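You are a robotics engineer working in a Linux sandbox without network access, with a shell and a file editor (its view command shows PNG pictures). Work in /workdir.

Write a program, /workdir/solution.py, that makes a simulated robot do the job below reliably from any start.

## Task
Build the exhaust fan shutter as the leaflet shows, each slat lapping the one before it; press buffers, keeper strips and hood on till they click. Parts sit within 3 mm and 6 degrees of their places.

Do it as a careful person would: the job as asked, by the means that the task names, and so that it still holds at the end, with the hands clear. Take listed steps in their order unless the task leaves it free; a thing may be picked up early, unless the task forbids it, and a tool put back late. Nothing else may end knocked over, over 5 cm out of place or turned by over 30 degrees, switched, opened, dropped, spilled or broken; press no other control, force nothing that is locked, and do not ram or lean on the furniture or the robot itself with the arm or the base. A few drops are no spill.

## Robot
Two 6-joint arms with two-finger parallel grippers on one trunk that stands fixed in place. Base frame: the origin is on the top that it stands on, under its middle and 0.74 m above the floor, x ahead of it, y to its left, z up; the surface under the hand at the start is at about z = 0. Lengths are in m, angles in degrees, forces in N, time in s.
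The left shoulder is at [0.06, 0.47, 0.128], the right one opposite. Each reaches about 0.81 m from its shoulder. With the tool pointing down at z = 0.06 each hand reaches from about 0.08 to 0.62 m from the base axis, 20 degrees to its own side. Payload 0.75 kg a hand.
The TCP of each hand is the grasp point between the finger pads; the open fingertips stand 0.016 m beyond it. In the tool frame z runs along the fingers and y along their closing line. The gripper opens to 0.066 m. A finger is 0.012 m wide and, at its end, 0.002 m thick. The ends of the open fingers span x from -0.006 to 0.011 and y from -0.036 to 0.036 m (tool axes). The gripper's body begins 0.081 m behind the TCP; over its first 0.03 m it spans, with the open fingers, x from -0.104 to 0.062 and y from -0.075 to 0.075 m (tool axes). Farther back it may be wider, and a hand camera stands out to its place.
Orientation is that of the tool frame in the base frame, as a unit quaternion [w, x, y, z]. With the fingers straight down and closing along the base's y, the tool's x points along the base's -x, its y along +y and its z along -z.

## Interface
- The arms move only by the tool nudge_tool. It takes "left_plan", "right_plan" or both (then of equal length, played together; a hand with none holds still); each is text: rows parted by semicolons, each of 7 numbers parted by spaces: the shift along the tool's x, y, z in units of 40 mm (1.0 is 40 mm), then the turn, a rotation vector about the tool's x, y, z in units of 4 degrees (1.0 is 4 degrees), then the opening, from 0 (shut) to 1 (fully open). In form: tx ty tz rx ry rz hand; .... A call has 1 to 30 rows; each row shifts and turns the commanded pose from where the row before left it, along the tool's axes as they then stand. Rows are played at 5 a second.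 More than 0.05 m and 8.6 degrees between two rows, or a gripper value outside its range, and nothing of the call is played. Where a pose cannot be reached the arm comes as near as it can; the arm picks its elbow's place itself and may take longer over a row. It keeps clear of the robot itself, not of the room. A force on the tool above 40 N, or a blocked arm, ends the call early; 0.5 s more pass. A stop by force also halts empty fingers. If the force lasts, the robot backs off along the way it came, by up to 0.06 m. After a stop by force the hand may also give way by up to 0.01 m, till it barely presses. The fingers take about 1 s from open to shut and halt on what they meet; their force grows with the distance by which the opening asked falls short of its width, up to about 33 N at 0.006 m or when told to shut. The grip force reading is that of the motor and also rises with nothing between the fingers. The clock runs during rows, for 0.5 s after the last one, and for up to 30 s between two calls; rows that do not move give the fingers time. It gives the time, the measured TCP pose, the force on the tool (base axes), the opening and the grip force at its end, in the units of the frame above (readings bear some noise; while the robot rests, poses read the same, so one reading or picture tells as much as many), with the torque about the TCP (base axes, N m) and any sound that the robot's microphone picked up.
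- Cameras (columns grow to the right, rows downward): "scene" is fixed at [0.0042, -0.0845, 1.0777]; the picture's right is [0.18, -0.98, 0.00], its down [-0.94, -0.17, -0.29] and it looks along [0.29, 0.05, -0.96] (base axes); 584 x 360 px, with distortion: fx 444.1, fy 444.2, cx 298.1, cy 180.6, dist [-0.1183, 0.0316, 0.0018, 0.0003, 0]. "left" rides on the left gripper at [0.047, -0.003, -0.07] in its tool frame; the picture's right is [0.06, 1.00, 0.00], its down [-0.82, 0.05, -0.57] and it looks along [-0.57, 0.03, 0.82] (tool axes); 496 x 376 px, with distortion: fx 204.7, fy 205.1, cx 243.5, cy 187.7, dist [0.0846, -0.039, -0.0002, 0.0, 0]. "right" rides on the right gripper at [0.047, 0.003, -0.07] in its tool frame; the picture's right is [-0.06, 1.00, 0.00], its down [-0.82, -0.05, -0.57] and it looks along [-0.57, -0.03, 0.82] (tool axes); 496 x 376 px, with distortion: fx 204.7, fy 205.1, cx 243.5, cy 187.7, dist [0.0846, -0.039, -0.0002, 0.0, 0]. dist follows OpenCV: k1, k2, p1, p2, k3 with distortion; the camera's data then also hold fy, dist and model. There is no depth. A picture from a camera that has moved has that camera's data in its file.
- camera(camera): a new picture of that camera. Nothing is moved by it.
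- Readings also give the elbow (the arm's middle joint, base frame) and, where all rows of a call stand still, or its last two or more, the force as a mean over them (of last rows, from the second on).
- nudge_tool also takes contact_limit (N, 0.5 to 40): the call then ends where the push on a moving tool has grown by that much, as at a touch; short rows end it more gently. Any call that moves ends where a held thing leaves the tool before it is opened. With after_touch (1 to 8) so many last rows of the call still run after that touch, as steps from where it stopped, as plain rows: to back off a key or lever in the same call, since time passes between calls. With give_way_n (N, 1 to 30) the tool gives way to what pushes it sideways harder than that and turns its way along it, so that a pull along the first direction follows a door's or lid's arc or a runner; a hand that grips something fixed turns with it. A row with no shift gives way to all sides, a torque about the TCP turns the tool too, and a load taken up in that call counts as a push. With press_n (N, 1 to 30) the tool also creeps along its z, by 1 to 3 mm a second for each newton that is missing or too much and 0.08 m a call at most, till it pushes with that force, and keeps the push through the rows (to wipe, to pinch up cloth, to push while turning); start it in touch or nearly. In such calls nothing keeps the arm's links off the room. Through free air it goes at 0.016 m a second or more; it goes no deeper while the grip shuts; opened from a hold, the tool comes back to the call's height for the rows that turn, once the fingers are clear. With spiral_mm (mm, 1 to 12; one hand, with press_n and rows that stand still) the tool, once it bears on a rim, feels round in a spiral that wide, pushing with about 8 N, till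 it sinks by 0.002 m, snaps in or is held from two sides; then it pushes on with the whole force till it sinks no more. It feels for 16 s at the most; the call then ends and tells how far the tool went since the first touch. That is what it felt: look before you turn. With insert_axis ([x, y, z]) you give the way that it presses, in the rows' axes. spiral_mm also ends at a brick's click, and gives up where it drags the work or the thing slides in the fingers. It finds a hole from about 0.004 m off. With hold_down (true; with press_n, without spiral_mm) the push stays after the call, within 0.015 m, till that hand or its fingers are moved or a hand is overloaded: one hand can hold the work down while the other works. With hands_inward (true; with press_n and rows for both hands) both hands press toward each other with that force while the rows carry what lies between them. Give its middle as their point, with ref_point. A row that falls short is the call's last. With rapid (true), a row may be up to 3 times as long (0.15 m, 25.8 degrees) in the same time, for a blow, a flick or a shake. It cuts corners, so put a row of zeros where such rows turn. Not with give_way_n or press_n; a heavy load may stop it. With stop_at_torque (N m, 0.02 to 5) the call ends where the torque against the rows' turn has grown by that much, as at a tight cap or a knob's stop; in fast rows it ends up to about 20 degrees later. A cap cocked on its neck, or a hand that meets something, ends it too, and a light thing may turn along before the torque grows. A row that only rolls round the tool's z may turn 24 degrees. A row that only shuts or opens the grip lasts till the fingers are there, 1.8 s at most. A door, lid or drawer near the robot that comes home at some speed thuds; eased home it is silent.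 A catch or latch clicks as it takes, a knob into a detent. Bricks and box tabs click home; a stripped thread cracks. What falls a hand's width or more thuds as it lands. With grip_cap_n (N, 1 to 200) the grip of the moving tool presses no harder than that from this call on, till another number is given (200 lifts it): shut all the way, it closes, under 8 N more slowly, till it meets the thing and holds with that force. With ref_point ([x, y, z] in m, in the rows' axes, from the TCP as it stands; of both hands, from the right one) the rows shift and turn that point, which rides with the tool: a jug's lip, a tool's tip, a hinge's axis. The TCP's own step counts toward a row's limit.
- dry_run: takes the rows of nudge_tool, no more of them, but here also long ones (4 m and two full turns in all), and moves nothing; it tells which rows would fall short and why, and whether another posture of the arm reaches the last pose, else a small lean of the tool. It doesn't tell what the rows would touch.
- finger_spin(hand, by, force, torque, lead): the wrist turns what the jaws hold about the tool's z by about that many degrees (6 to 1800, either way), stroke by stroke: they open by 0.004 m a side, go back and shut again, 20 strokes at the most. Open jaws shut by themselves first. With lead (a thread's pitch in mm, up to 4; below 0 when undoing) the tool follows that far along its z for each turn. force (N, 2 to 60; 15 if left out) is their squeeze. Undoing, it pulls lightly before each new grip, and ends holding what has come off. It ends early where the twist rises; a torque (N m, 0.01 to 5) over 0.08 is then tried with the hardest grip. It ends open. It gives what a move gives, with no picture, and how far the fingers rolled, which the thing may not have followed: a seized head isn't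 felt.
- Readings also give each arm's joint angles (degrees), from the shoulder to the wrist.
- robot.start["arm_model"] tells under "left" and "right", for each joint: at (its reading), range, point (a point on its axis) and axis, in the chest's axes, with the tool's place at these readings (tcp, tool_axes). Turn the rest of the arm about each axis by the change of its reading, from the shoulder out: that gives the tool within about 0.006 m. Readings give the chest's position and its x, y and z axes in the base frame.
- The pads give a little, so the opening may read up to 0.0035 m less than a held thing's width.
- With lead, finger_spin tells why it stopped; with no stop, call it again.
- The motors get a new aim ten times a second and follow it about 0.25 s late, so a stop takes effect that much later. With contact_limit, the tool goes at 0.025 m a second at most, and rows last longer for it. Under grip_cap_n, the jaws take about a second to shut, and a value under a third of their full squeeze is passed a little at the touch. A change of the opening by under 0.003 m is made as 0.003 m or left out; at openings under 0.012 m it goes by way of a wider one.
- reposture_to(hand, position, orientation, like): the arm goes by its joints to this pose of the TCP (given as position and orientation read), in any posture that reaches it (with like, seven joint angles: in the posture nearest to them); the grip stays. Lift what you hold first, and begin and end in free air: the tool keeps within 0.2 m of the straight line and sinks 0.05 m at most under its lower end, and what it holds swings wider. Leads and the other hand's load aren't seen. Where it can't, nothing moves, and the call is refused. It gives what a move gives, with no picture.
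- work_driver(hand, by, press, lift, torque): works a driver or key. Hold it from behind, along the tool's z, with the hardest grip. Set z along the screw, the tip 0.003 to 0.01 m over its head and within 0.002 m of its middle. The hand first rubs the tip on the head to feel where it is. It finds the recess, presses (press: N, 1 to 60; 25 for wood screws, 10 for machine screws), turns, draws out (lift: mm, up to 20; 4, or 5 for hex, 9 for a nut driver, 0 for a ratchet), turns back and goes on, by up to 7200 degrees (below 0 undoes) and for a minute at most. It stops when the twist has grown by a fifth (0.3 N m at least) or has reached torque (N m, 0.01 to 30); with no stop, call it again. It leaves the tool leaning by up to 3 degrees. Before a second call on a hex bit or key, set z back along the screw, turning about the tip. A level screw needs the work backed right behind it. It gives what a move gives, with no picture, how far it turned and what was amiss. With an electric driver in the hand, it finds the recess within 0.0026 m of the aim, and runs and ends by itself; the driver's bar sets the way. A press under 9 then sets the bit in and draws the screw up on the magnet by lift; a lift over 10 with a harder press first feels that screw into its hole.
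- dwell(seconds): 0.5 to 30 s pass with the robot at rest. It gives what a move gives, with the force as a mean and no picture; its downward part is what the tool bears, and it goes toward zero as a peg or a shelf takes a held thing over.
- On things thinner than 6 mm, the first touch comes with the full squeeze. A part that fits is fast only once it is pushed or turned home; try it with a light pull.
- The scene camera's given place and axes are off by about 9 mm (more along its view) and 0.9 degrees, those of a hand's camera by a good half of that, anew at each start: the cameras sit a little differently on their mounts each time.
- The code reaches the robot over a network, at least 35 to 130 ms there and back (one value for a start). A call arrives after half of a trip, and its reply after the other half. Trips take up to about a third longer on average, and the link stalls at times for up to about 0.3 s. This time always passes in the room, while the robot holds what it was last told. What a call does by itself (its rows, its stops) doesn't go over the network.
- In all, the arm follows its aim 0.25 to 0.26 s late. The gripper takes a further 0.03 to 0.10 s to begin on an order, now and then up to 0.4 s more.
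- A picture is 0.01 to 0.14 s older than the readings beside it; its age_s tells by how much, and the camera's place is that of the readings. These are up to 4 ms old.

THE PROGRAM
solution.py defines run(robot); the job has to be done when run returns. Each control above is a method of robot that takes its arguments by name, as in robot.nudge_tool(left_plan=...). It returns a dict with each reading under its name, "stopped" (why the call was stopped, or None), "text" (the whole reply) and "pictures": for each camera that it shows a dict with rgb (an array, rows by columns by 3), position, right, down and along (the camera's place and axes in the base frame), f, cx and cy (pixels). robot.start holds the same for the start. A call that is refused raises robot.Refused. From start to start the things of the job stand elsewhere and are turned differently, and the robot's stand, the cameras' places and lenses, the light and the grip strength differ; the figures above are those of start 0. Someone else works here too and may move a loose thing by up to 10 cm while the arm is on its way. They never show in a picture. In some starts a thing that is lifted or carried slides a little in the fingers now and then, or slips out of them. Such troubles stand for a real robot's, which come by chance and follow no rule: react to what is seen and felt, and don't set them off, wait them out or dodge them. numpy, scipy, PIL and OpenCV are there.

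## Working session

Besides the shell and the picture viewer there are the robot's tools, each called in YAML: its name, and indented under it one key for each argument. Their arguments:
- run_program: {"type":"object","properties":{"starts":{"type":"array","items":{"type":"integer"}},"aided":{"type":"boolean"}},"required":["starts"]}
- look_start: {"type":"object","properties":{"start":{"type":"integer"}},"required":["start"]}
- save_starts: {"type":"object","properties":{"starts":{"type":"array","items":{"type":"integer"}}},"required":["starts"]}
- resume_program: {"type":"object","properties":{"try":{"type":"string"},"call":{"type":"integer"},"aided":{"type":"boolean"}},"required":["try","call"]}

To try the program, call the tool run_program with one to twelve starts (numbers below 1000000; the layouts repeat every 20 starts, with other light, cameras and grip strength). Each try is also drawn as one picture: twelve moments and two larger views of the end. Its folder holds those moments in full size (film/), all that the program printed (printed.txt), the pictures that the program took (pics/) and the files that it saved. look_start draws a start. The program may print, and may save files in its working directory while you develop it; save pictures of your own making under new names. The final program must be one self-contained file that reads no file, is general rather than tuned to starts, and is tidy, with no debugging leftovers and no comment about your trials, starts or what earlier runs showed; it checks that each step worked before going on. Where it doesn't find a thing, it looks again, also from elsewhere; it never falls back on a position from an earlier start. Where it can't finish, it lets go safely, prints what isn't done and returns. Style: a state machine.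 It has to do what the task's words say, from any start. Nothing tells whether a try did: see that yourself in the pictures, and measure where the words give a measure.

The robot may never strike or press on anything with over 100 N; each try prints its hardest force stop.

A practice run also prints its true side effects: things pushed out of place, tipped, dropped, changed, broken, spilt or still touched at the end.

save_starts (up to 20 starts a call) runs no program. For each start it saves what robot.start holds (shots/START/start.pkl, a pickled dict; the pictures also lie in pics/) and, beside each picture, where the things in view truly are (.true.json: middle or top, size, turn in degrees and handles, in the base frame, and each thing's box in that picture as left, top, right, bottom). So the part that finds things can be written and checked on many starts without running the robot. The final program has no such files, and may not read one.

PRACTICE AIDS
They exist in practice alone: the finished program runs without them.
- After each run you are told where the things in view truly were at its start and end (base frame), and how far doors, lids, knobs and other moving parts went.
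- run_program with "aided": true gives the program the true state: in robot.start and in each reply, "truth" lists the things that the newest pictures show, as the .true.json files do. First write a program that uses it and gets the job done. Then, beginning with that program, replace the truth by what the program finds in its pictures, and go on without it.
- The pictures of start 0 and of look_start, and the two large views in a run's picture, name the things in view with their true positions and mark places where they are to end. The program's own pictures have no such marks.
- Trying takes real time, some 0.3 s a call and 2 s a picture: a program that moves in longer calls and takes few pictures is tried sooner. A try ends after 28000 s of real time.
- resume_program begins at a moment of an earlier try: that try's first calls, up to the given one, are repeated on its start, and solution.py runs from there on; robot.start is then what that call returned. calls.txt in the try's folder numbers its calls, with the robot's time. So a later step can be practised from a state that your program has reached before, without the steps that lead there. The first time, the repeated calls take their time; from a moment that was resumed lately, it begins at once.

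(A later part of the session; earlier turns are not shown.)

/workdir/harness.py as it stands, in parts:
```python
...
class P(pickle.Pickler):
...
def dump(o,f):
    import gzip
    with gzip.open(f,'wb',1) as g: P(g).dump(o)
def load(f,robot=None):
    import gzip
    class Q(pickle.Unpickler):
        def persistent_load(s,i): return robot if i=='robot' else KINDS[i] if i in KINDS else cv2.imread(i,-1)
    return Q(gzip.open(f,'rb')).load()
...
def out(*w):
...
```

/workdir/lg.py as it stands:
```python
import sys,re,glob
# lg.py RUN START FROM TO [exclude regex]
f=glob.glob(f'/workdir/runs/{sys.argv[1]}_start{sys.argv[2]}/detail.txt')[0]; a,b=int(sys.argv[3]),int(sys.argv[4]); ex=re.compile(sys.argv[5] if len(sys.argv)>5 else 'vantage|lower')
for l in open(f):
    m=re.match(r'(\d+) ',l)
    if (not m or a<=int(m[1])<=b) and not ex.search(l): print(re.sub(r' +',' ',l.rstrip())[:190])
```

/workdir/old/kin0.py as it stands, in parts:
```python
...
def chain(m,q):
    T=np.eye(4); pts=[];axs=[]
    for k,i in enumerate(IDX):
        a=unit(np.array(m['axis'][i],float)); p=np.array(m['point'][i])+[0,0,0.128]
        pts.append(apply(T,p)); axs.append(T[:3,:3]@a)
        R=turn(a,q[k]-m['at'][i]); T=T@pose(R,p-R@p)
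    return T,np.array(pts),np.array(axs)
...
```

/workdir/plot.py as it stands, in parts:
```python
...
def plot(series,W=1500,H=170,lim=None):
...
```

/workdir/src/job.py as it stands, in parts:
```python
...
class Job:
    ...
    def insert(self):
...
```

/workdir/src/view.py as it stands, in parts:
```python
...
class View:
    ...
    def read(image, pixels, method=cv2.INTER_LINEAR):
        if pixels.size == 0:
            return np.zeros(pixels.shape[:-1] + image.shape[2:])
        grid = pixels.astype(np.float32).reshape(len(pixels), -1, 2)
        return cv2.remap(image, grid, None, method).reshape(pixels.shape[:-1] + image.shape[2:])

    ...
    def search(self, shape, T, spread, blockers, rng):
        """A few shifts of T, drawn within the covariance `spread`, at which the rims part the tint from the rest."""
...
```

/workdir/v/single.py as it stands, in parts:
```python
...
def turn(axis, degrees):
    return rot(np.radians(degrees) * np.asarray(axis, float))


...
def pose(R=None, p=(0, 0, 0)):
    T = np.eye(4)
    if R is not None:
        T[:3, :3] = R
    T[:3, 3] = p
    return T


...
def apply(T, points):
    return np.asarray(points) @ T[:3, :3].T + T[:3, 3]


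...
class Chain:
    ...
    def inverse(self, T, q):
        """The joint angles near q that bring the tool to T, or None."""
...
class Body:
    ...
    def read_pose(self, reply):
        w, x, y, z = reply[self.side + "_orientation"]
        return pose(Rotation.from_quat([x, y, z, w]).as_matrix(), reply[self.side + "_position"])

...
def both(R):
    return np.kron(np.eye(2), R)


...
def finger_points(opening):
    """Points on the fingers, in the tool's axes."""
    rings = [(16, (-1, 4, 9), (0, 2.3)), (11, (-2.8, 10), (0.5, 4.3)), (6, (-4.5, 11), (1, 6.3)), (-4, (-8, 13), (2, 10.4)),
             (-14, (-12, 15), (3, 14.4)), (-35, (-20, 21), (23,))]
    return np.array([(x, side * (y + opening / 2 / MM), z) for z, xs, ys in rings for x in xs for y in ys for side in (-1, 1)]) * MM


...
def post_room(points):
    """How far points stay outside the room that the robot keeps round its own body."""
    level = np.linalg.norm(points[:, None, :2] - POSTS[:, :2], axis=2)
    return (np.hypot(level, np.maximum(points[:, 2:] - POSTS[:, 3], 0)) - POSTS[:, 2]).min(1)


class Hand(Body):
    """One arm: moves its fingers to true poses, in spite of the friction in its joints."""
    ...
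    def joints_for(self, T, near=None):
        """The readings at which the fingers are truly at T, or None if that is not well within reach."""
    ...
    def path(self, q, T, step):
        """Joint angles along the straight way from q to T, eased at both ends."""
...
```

View /workdir/runs/030_start11/film/10_597s.png

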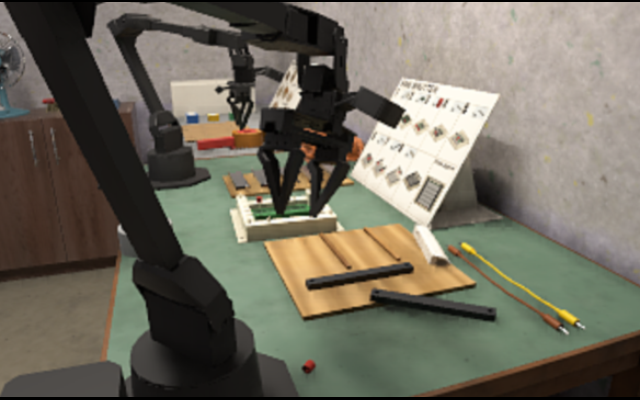

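```bash
cd /workdir && cat > solution.py <<'E'
import sys; sys.path.insert(0,'/workdir')
from harness import *
def run(robot):
    rng=np.random.default_rng(0)
    h=Hand(robot,'right'); out=[]
    T0=h.read_pose(robot.start)
    def rows(poses,op):
        aim=T0; L=[]
        for T in poses:
            local=both(aim[:3,:3].T)@gap(T,aim)
            L.append(np.r_[local[:3]/0.04,np.degrees(local[3:])/4,op]); aim=T
        return "; ".join(" ".join(f"{v:.5f}" for v in r) for r in L)
    t0=time.time()
    for k in range(900):
        az=rng.uniform(-20,72); yaw=rng.uniform(-170,170); lean=rng.uniform(-42,42)*(k%5>0); roll=rng.uniform(-22,22)*(k%3==1); z=rng.choice([0.015,0.05,0.09,0.14,0.2]); op=rng.choice([0.3,1.0])
        d=turn(Z,az)@X
        R=turn(Z,az+yaw)@DOWN@turn(Y,lean)@turn(X,roll)
        far=pose(R,h.shoulder*(1,1,0)+0.28*d+z*Z); near=pose(R,h.shoulder*(1,1,0)+0.06*d+z*Z)
        if h.joints_for(far) is None: continue
        mid=pose(turn(Z,az+yaw/2)@DOWN,h.shoulder*(1,1,0)+0.3*d+0.15*Z)
        try: r=robot.dry_run(right_plan=rows([mid,far,near],op))
        except robot.Refused as e: print(e); continue
        if k<8: print(az,yaw,lean,roll,z,r['text'][:700],'\n',{a:b for a,b in r.items() if a not in('text','pictures')})
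        out.append((az,yaw,lean,roll,z,op,far,near,r['text']))
        if time.time()-t0>420: break
    pickle.dump(out,open('probe.pkl','wb')); print(len(out))
E
```

```text
(no output)
```

run_program:
  starts: [0]
  aided: true

```text
start 0: the program ran to its end; ended at 62 s after 865 calls; force stops 0; side effects: none; picture: runs/031_start0/film.png
truly, at the start (base frame, m): shutter frame middle [0.337, 0.089, 0.022], turned -85.0 degrees; shutter slat middle [0.242, 0.31, 0.024], turned -90.0 degrees; shutter slat middle [0.306, 0.31, 0.024], turned -90.0 degrees; shutter slat middle [0.37, 0.31, 0.024], turned -90.0 degrees; shutter slat middle [0.434, 0.31, 0.024], turned -90.0 degrees; shutter slat middle [0.498, 0.31, 0.024], turned -90.0 degrees; insect screen middle [0.327, -0.14, 0.024], turned -61.0 degrees; rubber buffer middle [0.462, -0.103, 0.015], turned -167.0 degrees; rubber buffer middle [0.285, -0.37, 0.006], turned -96.0 degrees; keeper strip middle [0.325, -0.267, 0.015], turned -90.0 degrees; keeper strip middle [0.327, -0.415, 0.011], turned -178.0 degrees; rain hood middle [0.472, -0.314, 0.016], turned -78.0 degrees; trim board middle [0.35, -0.205, 0.008], turned -90.0 degrees; slat board middle [0.37, 0.31, 0.011], turned -90.0 degrees; brown plug middle [0.525, -0.218, 0.006], turned 0.0 degrees; leaflet middle [0.635, 0.075, 0.133], turned -90.0 degrees
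truly, at the end (base frame, m): shutter frame middle [0.337, 0.089, 0.022], turned -85.0 degrees; shutter slat middle [0.242, 0.31, 0.024], turned -90.0 degrees; shutter slat middle [0.306, 0.31, 0.024], turned -90.0 degrees; shutter slat middle [0.37, 0.31, 0.024], turned -90.0 degrees; shutter slat middle [0.434, 0.31, 0.024], turned -90.0 degrees; shutter slat middle [0.498, 0.31, 0.024], turned -90.0 degrees; insect screen middle [0.327, -0.14, 0.024], turned -61.0 degrees; rubber buffer middle [0.462, -0.103, 0.015], turned -167.0 degrees; rubber buffer middle [0.285, -0.37, 0.006], turned -96.0 degrees; keeper strip middle [0.325, -0.267, 0.015], turned -90.0 degrees; keeper strip middle [0.327, -0.415, 0.011], turned -178.0 degrees; rain hood middle [0.472, -0.314, 0.016], turned -78.0 degrees; trim board middle [0.35, -0.205, 0.008], turned -90.0 degrees; slat board middle [0.37, 0.31, 0.011], turned -90.0 degrees; brown plug middle [0.525, -0.218, 0.006], turned 0.0 degrees; leaflet middle [0.635, 0.075, 0.133], turned -90.0 degrees
ere) 
 {'stopped': None, 'right hand would fall short': "row 3 (row 3: the arm would meet the robot's body; short by 0.071 m and 0.0 degrees; no clear posture reaches the last pose from here)", 'truth': [{'name': 'shutter frame', 'centre': [0.337, 0.089, 0.022], 'size': [0.212, 0.192, 0.043], 'yaw': -85.0, 'tilt': 0, 'foot_top_z': [0.0, 0.043]}, {'name': 'shutter slat', 'centre': [0.242, 0.31, 0.024], 'size': [0.161, 0.037, 0.014], 'yaw': -90.0, 'tilt': 0, 'foot_top_z': [0.017, 0.031]}, {'name': 'shutter slat', 'centre': [0.306, 0.31, 0.024], 'size': [0.161, 0.037, 0.014], 'yaw': -90.0, 'tilt': 0, 'foot_top_z': [0.017, 0.031]}, {'name': 'shutter slat', 'centre': [0.37, 0.31, 0.024], 'size': [0.161, 0.037, 0.014], 'yaw': -90.0, 'tilt':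 0, 'foot_top_z': [0.017, 0.031]}, {'name': 'shutter slat', 'centre': [0.434, 0.31, 0.024], 'size': [0.161, 0.037, 0.014], 'yaw': -90.0, 'tilt': 0, 'foot_top_z': [0.017, 0.031]}, {'name': 'shutter slat', 'centre': [0.498, 0.31, 0.024], 'size': [0.161, 0.037, 0.014], 'yaw': -90.0, 'tilt': 0, 'foot_top_z': [0.017, 0.031]}, {'name': 'insect screen', 'centre': [0.327, -0.14, 0.024], 'size': [0.137, 0.141, 0.016], 'yaw': -61.0, 'tilt': 0, 'foot_top_z': [0.016, 0.032]}, {'name': 'rubber buffer', 'centre': [0.462, -0.103, 0.015], 'size': [0.012, 0.012, 0.012], 'yaw': -167.0, 'tilt': 0, 'foot_top_z': [0.009, 0.021]}, {'name': 'rubber buffer', 'centre': [0.285, -0.37, 0.006], 'size': [0.012, 0.012, 0.012], 'yaw': -96.0, 'tilt': 0, 'foot_top_z': [0.0, 0.012]}, {'name': 'keeper strip', 'centre': [0.325, -0.267, 0.015], 'size': [0.018, 0.176, 0.012], 'yaw': -90.0, 'tilt': 0, 'foot_top_z': [0.009, 0.021]}, {'name': 'keeper strip', 'centre': [0.327, -0.415, 0.011], 'size': [0.018, 0.176, 0.012], 'yaw': -178.0, 'tilt': 3, 'foot_top_z': [0.0, 0.022]}, {'name': 'rain hood', 'centre': [0.472, -0.314, 0.016], 'size': [0.138, 0.018, 0.036], 'yaw': -78.0, 'tilt': 105, 'foot_top_z': [0.002, 0.029]}, {'name': 'trim board', 'centre': [0.35, -0.205, 0.008], 'size': [0.27, 0.28, 0.016], 'yaw': -90.0, 'tilt': 0, 'foot_top_z': [0.0, 0.016]}, {'name': 'slat board', 'centre': [0.37, 0.31, 0.011], 'size': [0.18, 0.32, 0.021], 'yaw': -90.0, 'tilt': 0, 'foot_top_z': [0.0, 0.021]}, {'name': 'brown plug', 'centre': [0.525, -0.218, 0.006], 'size': [0.012, 0.012, 0.054], 'yaw': 0.0, 'tilt': 90, 'foot_top_z': [0.0, 0.012]}, {'name': 'leaflet', 'centre': [0.635, 0.075, 0.133], 'size': [0.42, 0.193, 0.265], 'yaw': -90.0, 'tilt': 0, 'foot_top_z': [0.0, 0.265]}]}
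865
```

```bash
cd /workdir && cat > t27.py <<'E'
from harness import *
import re
out=pickle.load(open('runs/031_start0/probe.pkl','rb'))
rows=[]
from collections import Counter
C=Counter()
for az,yaw,lean,roll,z,op,far,near,text in out:
    m=re.search(r'fall short: (.*)',text)
    s=m[1] if m else 'ok'
    C[re.sub(r'[\d.]+ (m|degrees)','#',s)[:130]]+=1
    m=re.match(r"row 3 \(row 3: the arm would meet the robot's body; short by ([\d.]+) m and ([\d.]+)",s)
    if m:
        short=float(m[1]); d=turn(Z,az)@X
        T=pose(near[:3,:3],near[:3,3]+d*short)
        rows.append((az,yaw,lean,roll,z,op,0.06+short,float(m[2]),T))
for k,v in C.most_common(12): print(v,k)
pickle.dump(rows,open('probe_rows.pkl','wb'))
for z in (0.015,0.05,0.09,0.14,0.2):
  for op in (0.3,1):
    r=[x for x in rows if x[4]==z and x[5]==op and x[7]<1]
    b=np.array([post_room(apply(x[8],BODY_POINTS)).min() for x in r]); f=np.array([post_room(apply(x[8],finger_points(op*0.066))).min() for x in r])
    print(z,op,len(r),'r',np.percentile([x[6] for x in r],[0,10,50,90,100]).round(3)*1e3,'min(b,f)',np.percentile(np.minimum(b,f)*1e3,[0,10,50,90,100]))
E
python t27.py
```

```text
581 row 3 (row 3: the arm would meet the robot's body; short by # and #; no clear posture reaches the last pose from here)
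158 ok
97 row 3 (row 3: the arm would meet the robot's body; short by # and #; no clear posture reaches the last pose from here; it does wit
8 row 3 (row 3: the arm would meet the robot's body; short by # and #; another posture of the arm reaches the last pose)
4 row 3 (row 3: joint 6 at its end (1 is at the shoulder); short by # and #; no clear posture reaches the last pose from here; it do
4 row 3 (row 3: joint 6 at its end (1 is at the shoulder); short by # and #; another posture of the arm reaches the last pose)
3 row 3 (row 3: joint 6 at its end (1 is at the shoulder); short by # and #; no clear posture reaches the last pose from here)
3 row 3 (row 3: the arm can't take that pose from this posture; short by # and #; no clear posture reaches the last pose from here; 
2 row 2, 3 (row 2: joint 6 at its end (1 is at the shoulder); short by # and #; no clear posture reaches the last pose from here)
2 row 3 (row 3: joint 5 at its end (1 is at the shoulder); short by # and #; no clear posture reaches the last pose from here; it do
2 row 3 (row 3: the arm can't take that pose from this posture; short by # and #; another posture of the arm reaches the last pose)
1 row 3 (row 3: the arm can't take that pose from this posture; short by # and #; no clear posture reaches the last pose from here)
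0.015 0.3 79 r [110. 140. 172. 210. 263.] min(b,f) [-84.38 -67.38 -27.51  -3.02  11.36]
0.015 1 92 r [112. 136. 172. 197. 250.] min(b,f) [-78.11 -55.79 -21.66  -2.23  14.15]
0.05 0.3 78 r [125. 135. 166. 191. 250.] min(b,f) [-90.52 -63.92 -24.94  -3.16  26.41]
0.05 1 96 r [120. 134. 167. 191. 243.] min(b,f) [-97.39 -66.43 -26.64  -7.65  18.76]
0.09 0.3 87 r [116. 127. 145. 157. 205.] min(b,f) [-99.12 -81.16 -42.78  -1.25  41.67]
0.09 1 87 r [107. 122. 141. 155. 187.] min(b,f) [-95.62 -75.46 -41.21 -12.21   7.43]
0.14 0.3 65 r [ 64.  66.  81. 117. 223.] min(b,f) [-75.03 -67.52 -59.69 -39.22  55.87]
0.14 1 63 r [ 64.  64.  80. 137. 230.] min(b,f) [-87.2  -84.13 -66.79 -51.99  34.9 ]
0.2 0.3 22 r [ 67.  69.  92. 232. 271.] min(b,f) [-53.19 -38.87 -25.82  40.93  87.02]
0.2 1 17 r [ 63.  67.  97. 126. 177.] min(b,f) [-56.23 -49.63 -29.96 -13.32   5.03]
```

```bash
cd /workdir && cat > t28.py <<'E'
from harness import *
from scipy.optimize import least_squares
rows=[r for r in pickle.load(open('probe_rows.pkl','rb')) if r[7]<1]
job,_=load('runs/030_start11/ck/0297_pick.pkl'); h=job.hands[1]; S0=h.shoulder
print(S0,len(rows))
for z in (0.015,0.05,0.09,0.14):
    print('z',z)
    for r in [r for r in rows if r[4]==z][:22]:
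        T=r[8]; d=turn(Z,r[0])@X; q=h.chain.inverse(T,h.joints_for(pose(T[:3,:3],T[:3,3]+0.1*d)) if h.joints_for(pose(T[:3,:3],T[:3,3]+0.1*d)) is not None else h.q)
        print('  az %4.0f yaw %5.0f lean %4.0f roll %4.0f op %.1f r %3.0f  inward %.2f'%(r[0],r[1],r[2],r[3],r[5],r[6]*1e3,-T[:3,2]@d),None if q is None else np.degrees(q).round(0))
E
python t28.py
```

```text
[ 0.06 -0.47  0.13] 686
z 0.015
  az   39 yaw   -78 lean   -0 roll   -0 op 1.0 r 178  inward 0.00 [ 39. -17. 153.   0.  43.  78.]
  az   38 yaw   145 lean   -5 roll    0 op 0.3 r 159  inward 0.07 [  35.  -17.  154.    4.   48. -151.]
  az   19 yaw    41 lean    0 roll    0 op 0.3 r 172  inward 0.00 [ 19. -18. 154.  -0.  44. -41.]
  az   50 yaw    -1 lean    2 roll   13 op 0.3 r 137  inward 0.05 [ 66. -21. 158. -15.  50.  27.]
  az   48 yaw    72 lean   36 roll   -0 op 1.0 r 165  inward 0.18 [ 77.   1. 145. -26.  64. -24.]
  az   65 yaw   159 lean  -41 roll    0 op 1.0 r 125  inward 0.61 [  55.    6.  142.    7.   73. -174.]
  az    8 yaw   -78 lean   31 roll    0 op 1.0 r 172  inward 0.10 [-19.  -3. 148.  27.  59.  32.]
  az   16 yaw   127 lean   -2 roll   18 op 1.0 r 191  inward -0.23 [  -0.  -20.  159.   28.   35. -166.]
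  az   15 yaw   -59 lean    0 roll    0 op 0.3 r 174  inward 0.00 [ 15. -17. 154.   0.  44.  59.]
  az   18 yaw    14 lean  -33 roll   -0 op 0.3 r 206  inward -0.52 [  4. -25. 169.  65.  16. -89.]
  az   32 yaw    -5 lean   34 roll  -18 op 1.0 r 112  inward 0.49 [ 13.   1. 147.  11.  69. -16.]
  az   56 yaw   -37 lean   -3 roll    0 op 1.0 r 170  inward -0.04 [ 58. -20. 156.  -3.  42.  41.]
  az   62 yaw  -154 lean  -25 roll    0 op 1.0 r 124  inward 0.38 [ 73.  -7. 150.  -7.  62. 169.]
  az   36 yaw  -105 lean  -32 roll    0 op 1.0 r 167  inward 0.14 [ 64.  -2. 147. -27.  61. 151.]
  az   51 yaw   109 lean   -0 roll   -0 op 0.3 r 175  inward 0.00 [  51.  -17.  154.   -0.   44. -109.]
  az   36 yaw     5 lean   28 roll    0 op 0.3 r 115  inward 0.47 [ 38.  -6. 149.  -1.  65.  -2.]
  az   -2 yaw   -23 lean    1 roll   -0 op 1.0 r 156  inward 0.02 [ -2. -21. 156.   1.  45.  22.]
  az   21 yaw   -32 lean   -0 roll   -0 op 1.0 r 152  inward 0.00 [ 21. -22. 158.   0.  45.  32.]
  az   15 yaw    71 lean  -23 roll   -0 op 1.0 r 189  inward -0.13 [  -9.  -13.  154.   32.   45. -119.]
  az  -12 yaw    81 lean   30 roll    0 op 1.0 r 169  inward 0.08 [ 16.  -4. 149. -28.  58. -33.]
  az   53 yaw   -12 lean   19 roll    0 op 1.0 r 128  inward 0.32 [ 49. -11. 151.   3.  59.   6.]
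  az   49 yaw   -10 lean  -15 roll   10 op 1.0 r 182  inward -0.21 [ 66. -21. 160. -27.  37.  50.]
z 0.05
  az  -17 yaw  -128 lean   14 roll    6 op 1.0 r 171  inward -0.06 [-36. -25. 152.  19.  55.  97.]
  az   62 yaw   -93 lean   10 roll   -0 op 1.0 r 169  inward -0.01 [ 50. -24. 151.  12.  56.  73.]
  az   68 yaw  -119 lean   40 roll   17 op 1.0 r 171  inward -0.04 [ 28.  -6. 148.  35.  71.  51.]
  az   12 yaw   168 lean  -15 roll  -14 op 1.0 r 120  inward 0.30 [  23.  -20.  150.   -7.   70. -155.]
  az   -4 yaw   -38 lean  -37 roll    0 op 0.3 r 190  inward -0.47 [ 34. -29. 163. -51.  48. 111.]
  az   38 yaw    -1 lean   -0 roll    0 op 0.3 r 125  inward 0.00 [ 38. -37. 158.  -0.  59.   1.]
  az   45 yaw   -13 lean    1 roll   13 op 0.3 r 135  inward 0.06 [ 61. -28. 154. -12.  62.  36.]
  az   19 yaw   128 lean  -35 roll    0 op 1.0 r 145  inward 0.35 [  -4.   -6.  143.   17.   75. -160.]
  az   48 yaw   120 lean  -30 roll    0 op 1.0 r 161  inward 0.25 [  26.   -8.  143.   19.   71. -153.]
  az   26 yaw    86 lean   35 roll   -0 op 1.0 r 170  inward 0.04 [ 59. -10. 147. -30.  68. -36.]
  az   34 yaw  -128 lean   36 roll    0 op 1.0 r 195  inward -0.37 [ -4. -21. 158.  48.  54.  58.]
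  az   56 yaw    11 lean   26 roll   22 op 0.3 r 169  inward 0.33 [ 77.  -3. 139. -18.  74.  14.]
  az    9 yaw    73 lean   34 roll   -0 op 0.3 r 162  inward 0.16 [ 38.  -9. 145. -24.  71. -31.]
  az   56 yaw    29 lean   -2 roll   -0 op 0.3 r 137  inward -0.03 [ 54. -35. 157.   1.  57. -31.]
  az   29 yaw   -93 lean   23 roll   -0 op 1.0 r 168  inward -0.02 [  3. -20. 151.  25.  61.  53.]
  az   29 yaw    58 lean    0 roll  -17 op 1.0 r 157  inward 0.25 [ 21. -15. 145.   7.  66. -71.]
  az   44 yaw  -104 lean   40 roll    8 op 1.0 r 170  inward -0.02 [  6.  -8. 148.  34.  70.  42.]
  az   57 yaw    -5 lean   -2 roll   -0 op 0.3 r 129  inward -0.04 [ 58. -38. 158.  -0.  58.   5.]
  az   45 yaw   117 lean    0 roll   -0 op 1.0 r 173  inward 0.00 [  46.  -24.  150.   -0.   54. -117.]
  az   42 yaw    20 lean   -9 roll    5 op 1.0 r 142  inward -0.19 [ 46. -42. 161.  -3.  51. -14.]
  az   15 yaw    22 lean   41 roll   -0 op 1.0 r 140  inward 0.60 [ 26.   1. 137.  -8.  82.  -8.]
  az   60 yaw   -63 lean    1 roll    0 op 1.0 r 169  inward 0.01 [ 59. -25. 151.   1.  55.  61.]
z 0.09
  az   64 yaw    36 lean   19 roll    2 op 1.0 r 157  inward 0.25 [ 76. -20. 141. -10.  77. -21.]
  az   -4 yaw   123 lean    3 roll   -0 op 0.3 r 147  inward -0.03 [   0.  -38.  150.   -3.   66. -118.]
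  az    9 yaw    -5 lean   33 roll   19 op 0.3 r 131  inward 0.54 [ 22. -10. 138.  -9.  88.  16.]
  az   34 yaw    18 lean   26 roll    0 op 0.3 r 136  inward 0.42 [ 41. -17. 140.  -5.  83. -10.]
  az  -19 yaw   -46 lean   -0 roll    0 op 0.3 r 152  inward 0.00 [-19. -35. 148.   0.  67.  46.]
  az   -2 yaw     9 lean    2 roll   -0 op 1.0 r 122  inward 0.03 [ -2. -41. 151.  -0.  72.  -8.]
  az   33 yaw  -168 lean   23 roll    0 op 1.0 r 160  inward -0.38 [ 22. -53. 159.  11.  53. 152.]
  az   35 yaw   157 lean  -36 roll   -0 op 1.0 r 135  inward 0.54 [  25.  -10.  137.    7.   88. -170.]
  az   33 yaw  -103 lean   26 roll   -0 op 1.0 r 150  inward -0.10 [  0. -32. 151.  25.  72.  60.]
  az   35 yaw    53 lean   35 roll  -19 op 1.0 r 107  inward 0.59 [ 47. -12. 141.  -6.  90. -33.]
  az   54 yaw   -60 lean   25 roll  -12 op 0.3 r 152  inward 0.02 [ 23. -25. 147.  24.  76.  23.]
  az   22 yaw   -36 lean  -22 roll    0 op 1.0 r 134  inward -0.31 [ 53. -53. 159. -23.  67.  75.]
  az  -16 yaw  -104 lean   37 roll  -15 op 1.0 r 170  inward -0.39 [-64. -32. 157.  42.  70.  41.]
  az   57 yaw    88 lean   16 roll    0 op 1.0 r 149  inward 0.01 [ 77. -32. 148. -16.  71. -61.]
  az   28 yaw   -13 lean  -18 roll   -0 op 1.0 r 122  inward -0.30 [ 40. -61. 160.  -8.  65.  27.]
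  az   -0 yaw  -144 lean    4 roll  -14 op 0.3 r 138  inward -0.20 [ 17. -48. 155. -13.  65. 166.]
  az  -13 yaw   128 lean    0 roll  -10 op 0.3 r 147  inward 0.14 [  -5.  -29.  145.   -6.   73. -118.]
  az   24 yaw  -108 lean   40 roll    0 op 1.0 r 148  inward -0.20 [-24. -26. 153.  34.  78.  45.]
  az    4 yaw   123 lean  -19 roll    0 op 1.0 r 141  inward 0.18 [ -13.  -26.  145.   12.   76. -145.]
  az   14 yaw    -9 lean  -24 roll   -0 op 0.3 r 118  inward -0.40 [ 33. -69. 162. -12.  66.  30.]
  az   25 yaw    71 lean  -15 roll    0 op 0.3 r 154  inward -0.09 [  5. -36. 150.  17.  67. -98.]
  az   34 yaw  -131 lean   14 roll  -22 op 0.3 r 152  inward -0.43 [ 46. -59. 161. -11.  54. 150.]
z 0.14
  az   55 yaw  -169 lean   30 roll   -0 op 1.0 r 108  inward -0.49 [ -8. -75. 155.  29.  90. 109.]
  az   33 yaw   -61 lean    8 roll   -0 op 0.3 r  64  inward 0.07 [ 15. -57. 148.   5.  95.  43.]
  az   52 yaw   -89 lean    0 roll  -19 op 0.3 r  84  inward -0.33 [ 47. -75. 152.   2.  84.  83.]
  az   42 yaw  -102 lean   37 roll   -6 op 0.3 r 108  inward -0.23 [-19. -42. 150.  28.  97.  40.]
  az    2 yaw   132 lean   -0 roll  -17 op 0.3 r  76  inward 0.21 [  20.  -45.  145.   -7.   96. -114.]
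  az   18 yaw   108 lean   11 roll    0 op 0.3 r  86  inward -0.06 [ 43. -57. 148. -11.  90. -83.]
  az   15 yaw   -24 lean   -1 roll    0 op 1.0 r  64  inward -0.01 [ 16. -62. 149.  -0.  93.  25.]
  az    9 yaw  -106 lean    0 roll  -13 op 1.0 r  81  inward -0.22 [ 29. -69. 151.  -8.  87. 125.]
  az   10 yaw  -110 lean    0 roll   -0 op 0.3 r  65  inward 0.00 [ 10. -61. 148.   0.  93. 110.]
  az   67 yaw  -102 lean    1 roll   -0 op 0.3 r  64  inward -0.00 [ 64. -62. 148.   1.  93.  99.]
  az   61 yaw    98 lean    5 roll  -12 op 1.0 r  74  inward 0.20 [ 72. -48. 145.  -4.  95. -87.]
  az  -19 yaw    72 lean   18 roll    0 op 1.0 r  83  inward 0.09 [ 11. -47. 146. -12.  95. -42.]
  az  -13 yaw   -86 lean    6 roll   -0 op 1.0 r  71  inward 0.01 [-30. -58. 148.   6.  93.  70.]
  az   32 yaw   148 lean   -9 roll  -15 op 1.0 r  69  inward 0.27 [  44.  -45.  145.   -4.   97. -137.]
  az   11 yaw   -67 lean    4 roll    0 op 1.0 r  66  inward 0.03 [  1. -59. 148.   3.  93.  57.]
  az    7 yaw    25 lean  -30 roll   -0 op 0.3 r 115  inward -0.45 [-53. -66. 154.  30.  89. -85.]
  az   53 yaw    30 lean  -31 roll   -0 op 0.3 r 118  inward -0.45 [ -7. -63. 154.  31.  90. -91.]
  az  -19 yaw    75 lean    0 roll    0 op 1.0 r  70  inward 0.00 [-19. -60. 148.  -0.  92. -75.]
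  az   35 yaw    98 lean  -26 roll   -0 op 0.3 r  78  inward 0.06 [  -8.  -44.  147.   16.   98. -143.]
  az  -17 yaw    56 lean   -0 roll    0 op 1.0 r  67  inward 0.00 [-17. -61. 148.  -0.  93. -56.]
  az   46 yaw   140 lean   37 roll    0 op 0.3 r 223  inward -0.46 [ 77. -36. 147. -40.  62. -92.]
  az   -9 yaw    40 lean  -19 roll   -0 op 0.3 r  95  inward -0.25 [-52. -63. 151.  19.  89. -83.]
```

```bash
cd /workdir && cat > t28.py <<'E'
from harness import *
from scipy.optimize import least_squares
rows=[r for r in pickle.load(open('probe_rows.pkl','rb')) if r[7]<1]
job,_=load('runs/030_start11/ck/0297_pick.pkl'); h=job.hands[1]; S0=h.shoulder
Ts=[];keep=[]
for r in rows:
    T=r[8]; d=turn(Z,r[0])@X; q0=h.joints_for(pose(T[:3,:3],T[:3,3]+0.1*d))
    q=h.chain.inverse(T,q0) if q0 is not None else None
    if q is not None and abs(np.degrees(q[0]))<73 and r[4]<0.1: Ts.append(T); keep.append(r)
Ts=np.array(Ts); print(len(Ts))
def room(p,Ts):
    z1=p[0]; P=p[1:].reshape(-1,4); pts=np.vstack([P[:,:3],P[:,:3]*(1,-1,1)]); R=np.r_[P[:,3],P[:,3]]
    W=np.einsum('nij,kj->nki',Ts[:,:3,:3],pts)+Ts[:,None,:3,3]*1e3
    return np.hypot(np.linalg.norm(W[...,:2]-S0[:2]*1e3,axis=2),np.maximum(W[...,2]-z1,0))-R
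best=None; rng=np.random.default_rng(0)
for n in (2,3,4):
  best=None
  for k in range(25):
    p=np.r_[rng.uniform(40,130),np.c_[rng.normal(0,20,n),rng.uniform(0,50,n),rng.uniform(-130,10,n),rng.uniform(80,130,n)].ravel()]
    for s in (8,2,0.3):
        f=lambda p:(lambda d:d.min(1)-s*np.log(np.exp(-(d-d.min(1)[:,None])/s).sum(1)))(room(p,Ts))
        r=least_squares(f,p,loss='soft_l1',f_scale=2,max_nfev=40); p=r.x
    if best is None or r.cost<best.cost: best=r
  d=room(best.x,Ts)
  print(n,best.cost,best.x[0],best.x[1:].reshape(-1,4).round(0).tolist(),np.percentile(d.min(1),[0,2,10,50,90,98,100]),np.bincount(d.argmin(1)%n))
E
python t28.py
```

```text
490
2 4283.919313282532 33.91330776003854 [[-5.0, 30.0, -103.0, 172.0], [2.0, 37.0, -6.0, 133.0]] [-23.06 -13.64  -9.1   -0.01   9.41  17.66  38.59] [194 296]
3 3509.786622292931 40.57234528895066 [[0.0, 40.0, -62.0, 149.0], [-19.0, 0.0, -159.0, 194.0], [2.0, 35.0, 8.0, 124.0]] [-26.62 -13.45  -8.93   0.06   6.26  14.86  21.58] [269  40 181]
4 3253.139636577471 41.46636726366581 [[2.0, 35.0, 7.0, 125.0], [184.0, -24.0, -53.0, 23.0], [-0.0, 41.0, -62.0, 148.0], [-25.0, -0.0, -163.0, 191.0]] [-26.6  -15.4   -8.84   0.06   6.03  10.85  20.5 ] [184  13 263  30]
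```

```bash
cd /workdir && cat > t29.py <<'E'
exec(open('t28.py').read().split('def room')[0])
ops=np.array([r[5] for r in keep]); az=np.array([r[0] for r in keep])
def room(p,Ts):
    z1=p[0]; P=p[3:].reshape(-1,5); out=[]
    for s in (1,-1):
        pts=np.stack([np.broadcast_to(P[:,0],(len(Ts),len(P))),s*(P[:,1]+P[:,4]*(ops[:,None]-1)),np.broadcast_to(P[:,2],(len(Ts),len(P)))],-1)
        W=np.einsum('nij,nkj->nki',Ts[:,:3,:3],pts)+Ts[:,None,:3,3]*1e3
        out.append(np.hypot(np.linalg.norm(W[...,:2]-S0[:2]*1e3-p[1:3],axis=2),np.maximum(W[...,2]-z1,0))-P[:,3])
    return np.hstack(out)
rng=np.random.default_rng(0)
for n in (2,3,4):
  best=None
  for k in range(20):
    p=np.r_[rng.uniform(40,130),0,0,np.c_[rng.normal(0,20,n),rng.uniform(0,50,n),rng.uniform(-130,10,n),rng.uniform(80,130,n),np.zeros(n)].ravel()]
    for s in (8,2,0.3):
        f=lambda p:(lambda d:d.min(1)-s*np.log(np.exp(-(d-d.min(1)[:,None])/s).sum(1)))(room(p,Ts))
        r=least_squares(f,p,loss='soft_l1',f_scale=2,max_nfev=40); p=r.x
    if best is None or r.cost<best.cost: best=r
  d=room(best.x,Ts)
  print(n,best.cost,best.x[:3],best.x[3:].reshape(-1,5).round(0).tolist(),np.percentile(d.min(1),[0,2,10,50,90,98,100]),np.bincount(d.argmin(1)%n))
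import matplotlib; matplotlib.use('Agg'); import matplotlib.pyplot as plt
fig,ax=plt.subplots(2,3,figsize=(14,8))
for a,k in zip(ax.ravel(),range(6)): a.plot([r[k] for r in keep],d.min(1),'.'); a.set_title('az yaw lean roll z op'.split()[k])
plt.savefig('v/m.png',dpi=70)
E
python t29.py
```

```text
490
2 4174.561265104241 [36.41  6.64 -0.94] [[2.0, 37.0, -5.0, 127.0, 2.0], [-6.0, 30.0, -103.0, 167.0, 3.0]] [-24.21 -14.08  -8.42  -0.06   8.97  17.99  36.05] [295 195]
3 3381.4923844061723 [42.78  6.75 -0.79] [[2.0, 33.0, 7.0, 120.0, -2.0], [-18.0, -3.0, -159.0, 188.0, -4.0], [-1.0, 40.0, -62.0, 144.0, 4.0]] [-24.81 -14.33  -7.9    0.08   6.11  15.41  21.41] [187  43 260]
4 3109.9875041365876 [44.8   9.78  0.24] [[3.0, 33.0, 6.0, 118.0, -2.0], [158.0, -20.0, -67.0, 29.0, 11.0], [-1.0, 41.0, -64.0, 140.0, 4.0], [-48.0, 11.0, -159.0, 163.0, 16.0]] [-24.46 -15.05  -7.69   0.19   6.07  10.4   15.93] [195  17 255  23]Traceback (most recent call last):
  File "/workdir/t29.py", line 21, in <module>
    import matplotlib; matplotlib.use('Agg'); import matplotlib.pyplot as plt
    ^^^^^^^^^^^^^^^^^
ModuleNotFoundError: No module named 'matplotlib'
```

```bash
cd /workdir && python lg.py 030 9 40 90 'vantage' | head -70; python - <<'E'
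import pickle,numpy as np
m=pickle.load(open('/workdir/runs/030_start9/moves.pkl','rb'))
for n,k,o in m:
    if 58<=n<=68:
        p=k.get('right_plan',''); print(n,len(p.split(';')),o['t'],o['right_position'],o['right_joint angles'],o['right_wrist_force'],o['right_torque'],o['stopped'])
        if n==64: print(p.replace(';','\n')); print(o['text'])
E
```

```text
41 sight frame W0.88 m0.89 w0.76 c1.00 s0.7 n657 [ 0.9 -0. 0. 0.4 -0.3 0.1]
43 sight frame W0.89 m0.88 w0.81 c1.00 s0.8 n633 [ 0.2 0.7 0.6 -0.1 0.2 0. ]
46 sight frame W0.92 m0.91 w0.86 c1.00 s0.4 n610 [ 0.2 -0.3 -0.2 -0.1 0.1 0. ]
46 STATE pick frame 0 t=110.6 real=177
46 pick right 0.128 -1 0 0 0 0.013
48 sight frame W0.89 m0.89 w0.78 c0.99 s1.3 n390 [-0.5 0.3 0.5 0. 0.5 0.1]
50 lower 39.6 [-0.24 -0.23 39.56 0.15 -0.14 -0.05] F [0.6 0.2 0.5]
51 lower 36 [ 0.04 0.34 35.95 0.16 -0.14 -0.01] F [0.6 1. 0.5]
52 lower 30.7 [-0.66 -0.9 30.68 -0.08 0.02 0.04] F [0.9 1.6 0.9]
53 lower 24.3 [-0.9 -0.13 24.31 0.33 -0.11 0.03] F [0.9 1.8 0.3]
54 lower 21.5 [-0.32 0.29 21.46 0.58 -0.31 0.3 ] F [1.3 2.2 1.6]
55 lower 19.8 [-0.24 0.82 19.79 0.8 -0.37 0.32] F [0.6 0.9 1.6]
56 lower 14.2 [ 0.51 -1.12 14.11 0.52 -0.76 0.4 ] F [0.8 1.2 0.9]
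57 lower 9.85 [-0.34 -0.85 9.78 0.71 -0.72 -0.01] F [0.9 2.2 1. ]
58 lower 7.24 [-0.59 -0.18 7.17 1.05 -0.65 -0.09] F [0.7 0.7 1.2]
59 lower 4.26 [-1.02 0.54 4.17 1.41 -0.68 -0.15] F [0.7 1. 0.6]
60 lower -1.55 [-0.4 -1.82 -1.64 1.12 -0.97 -0.07] F [0.8 1.2 1.1]
61 grip 21.7 21.9
63 held W0.77 m0.77 w0.58 c0.97 s0.3 n228 [-0. -0.5 -2.1 -0.9 0.2 0. ]
63 STATE route frame 0 t=132.7 real=212
63 route 0 12.2
63 STATE set_down frame 0 t=132.7 real=213
64 ! stopped in row 7 (right hand): the arm was blocked; the commanded pose is now the measured one stopped in row 7 (right hand): the arm was blocked; the commanded pose is now the measured
64 PRINT frame, set_down: the right arm was stopped: stopped in row 7 (right hand): the arm was blocked; the commanded pose is now the measured one
64 STATE recover frame 0 t=140.7 real=221
66 STATE route frame 0 t=143.5 real=225
66 route 0 12.2
66 STATE set_down frame 0 t=143.5 real=225
69 DROP ('frame', 0) 0.07 [ 0.33 -0.03 0.15]
69 PRINT frame, set_down: dropped on purpose
69 STATE recover frame 0 t=147.5 real=229
70 PRINT frame, recover: a pose is out of reach
70 STATE recover frame 0 t=148.5 real=230
71 PRINT frame, recover: a pose is out of reach
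71 STATE recover frame 0 t=149.5 real=232
72 PRINT frame, recover: a pose is out of reach
72 STATE recover frame 0 t=150.6 real=233
73 PRINT frame, recover: a pose is out of reach
73 STATE recover frame 0 t=151.6 real=234
74 PRINT frame, recover: a pose is out of reach
74 STATE recover frame 0 t=152.6 real=235
58 2 127.0 [0.3596, -0.0184, 0.037] [54.9, 44.4, 0.0, 58.0, 4.3, 78.7, -145.6] [0.7, 0.7, 1.2] [-0.05, 0.02, 0.0] None
59 2 128.0 [0.3592, -0.0177, 0.034] [54.9, 44.4, 0.0, 58.6, 4.5, 77.8, -145.6] [0.7, 1.0, 0.6] [-0.13, 0.02, 0.01] None
60 2 129.0 [0.3598, -0.0201, 0.0281] [54.9, 44.4, 0.0, 59.7, 4.0, 76.7, -145.6] [0.8, 1.2, 1.1] [-0.06, 0.08, -0.02] None
61 3 130.6 [0.3593, -0.0196, 0.0281] [55.0, 44.4, 0.0, 59.7, 3.9, 76.7, -145.6] [-0.8, -1.5, 3.0] [-0.06, -0.01, 0.02] None
62 7 132.7 [0.3568, -0.0236, 0.0566] [54.9, 44.4, 0.0, 54.2, 3.8, 85.1, -145.8] [2.9, 4.4, -8.9] [-0.4, -0.21, 0.0] None
64 12 140.7 [0.3275, -0.036, 0.0434] [57.2, 43.8, 0.0, 58.4, 3.0, 87.7, -137.0] [2.2, 3.3, 0.7] [0.66, 0.15, 0.09] stopped in row 7 (right hand): the arm was blocked; the commanded pose is now the measured one
-0.045302 0.002048 -0.345302 -0.012627 -0.022191 -0.036794 0.000000
 -0.069808 -0.011033 -0.720849 -0.001559 -0.001428 -0.085271 0.000000
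 -0.034545 -0.004843 -0.364109 -0.001449 0.004202 -0.163672 0.000000
 -0.215782 0.002608 0.157229 -0.121106 0.003567 0.533040 0.000000
 -0.403042 -0.024889 0.085140 -0.010249 0.100388 0.904596 0.000000
 -0.603604 0.002412 0.121525 -0.000010 0.152875 1.331174 0.000000
 -0.599314 0.059727 0.113226 0.021362 0.150652 1.306796 0.000000
 -0.393709 0.076654 0.070304 0.026617 0.096553 0.859599 0.000000
 -0.194061 0.050230 0.033493 0.016986 0.046549 0.426610 0.000000
 0.016224 0.024935 0.634543 -0.384061 -0.186246 0.049081 0.000000
 0.032206 0.000884 0.573040 -0.012242 0.018159 0.059195 0.000000
 0.014070 -0.000783 0.286436 -0.003666 0.004223 0.029860 0.000000
t: 140.7
left_position: [0.2312, 0.3449, 0.1716]
left_orientation: [-0.014, 0.023, 1.0, -0.004]
left_wrist_force: [0.3, 0.2, -0.2]
left_torque: [0.03, -0.02, -0.01]
left_gripper_width: 0.0661
left_grasp_force: 0.1
left_joint angles: [35.0, -26.3, 0.0, 126.3, 1.3, 81.1, 32.1]
left_elbow: [-0.005, 0.5159, 0.4232]
right_position: [0.3275, -0.036, 0.0434]
right_orientation: [0.049, 0.989, 0.12, -0.076]
right_wrist_force: [2.2, 3.3, 0.7]
right_torque: [0.66, 0.15, 0.09]
right_gripper_width: 0.022
right_grasp_force: 33.2
right_joint angles: [57.2, 43.8, 0.0, 58.4, 3.0, 87.7, -137.0]
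right_elbow: [0.1959, -0.2591, 0.3031]
right joints allow a turn about the tool's z of: [310.0, -40.0]
chest position: [0.0, 0.0001, 0.128]
chest axes: [[1.0, 0.0, 0.0], [0.0, 1.0, 0.0], [0.0, 0.0, 1.0]]
stops so far: 1
stopped in row 7 (right hand): the arm was blocked; the commanded pose is now the measured one
65 2 141.8 [0.3269, -0.0366, 0.0413] [57.2, 43.8, 0.0, 58.8, 3.1, 87.3, -136.8] [2.7, 2.6, 1.2] [0.61, 0.15, 0.11] None
66 6 143.5 [0.3263, -0.0348, 0.0789] [57.4, 44.7, 0.0, 50.2, 2.9, 97.2, -135.4] [-3.8, -4.5, -6.5] [-0.42, -0.1, 0.01] None
67 1 144.6 [0.3263, -0.0349, 0.0883] [57.4, 44.7, 0.0, 48.4, 2.9, 99.4, -135.4] [2.3, 2.9, -6.7] [-0.52, -0.06, 0.01] None
68 3 145.7 [0.3272, -0.0344, 0.1504] [57.4, 45.4, 0.0, 35.1, 3.0, 111.1, -135.4] [-3.8, -4.5, -2.2] [0.08, -0.04, 0.0] None
```

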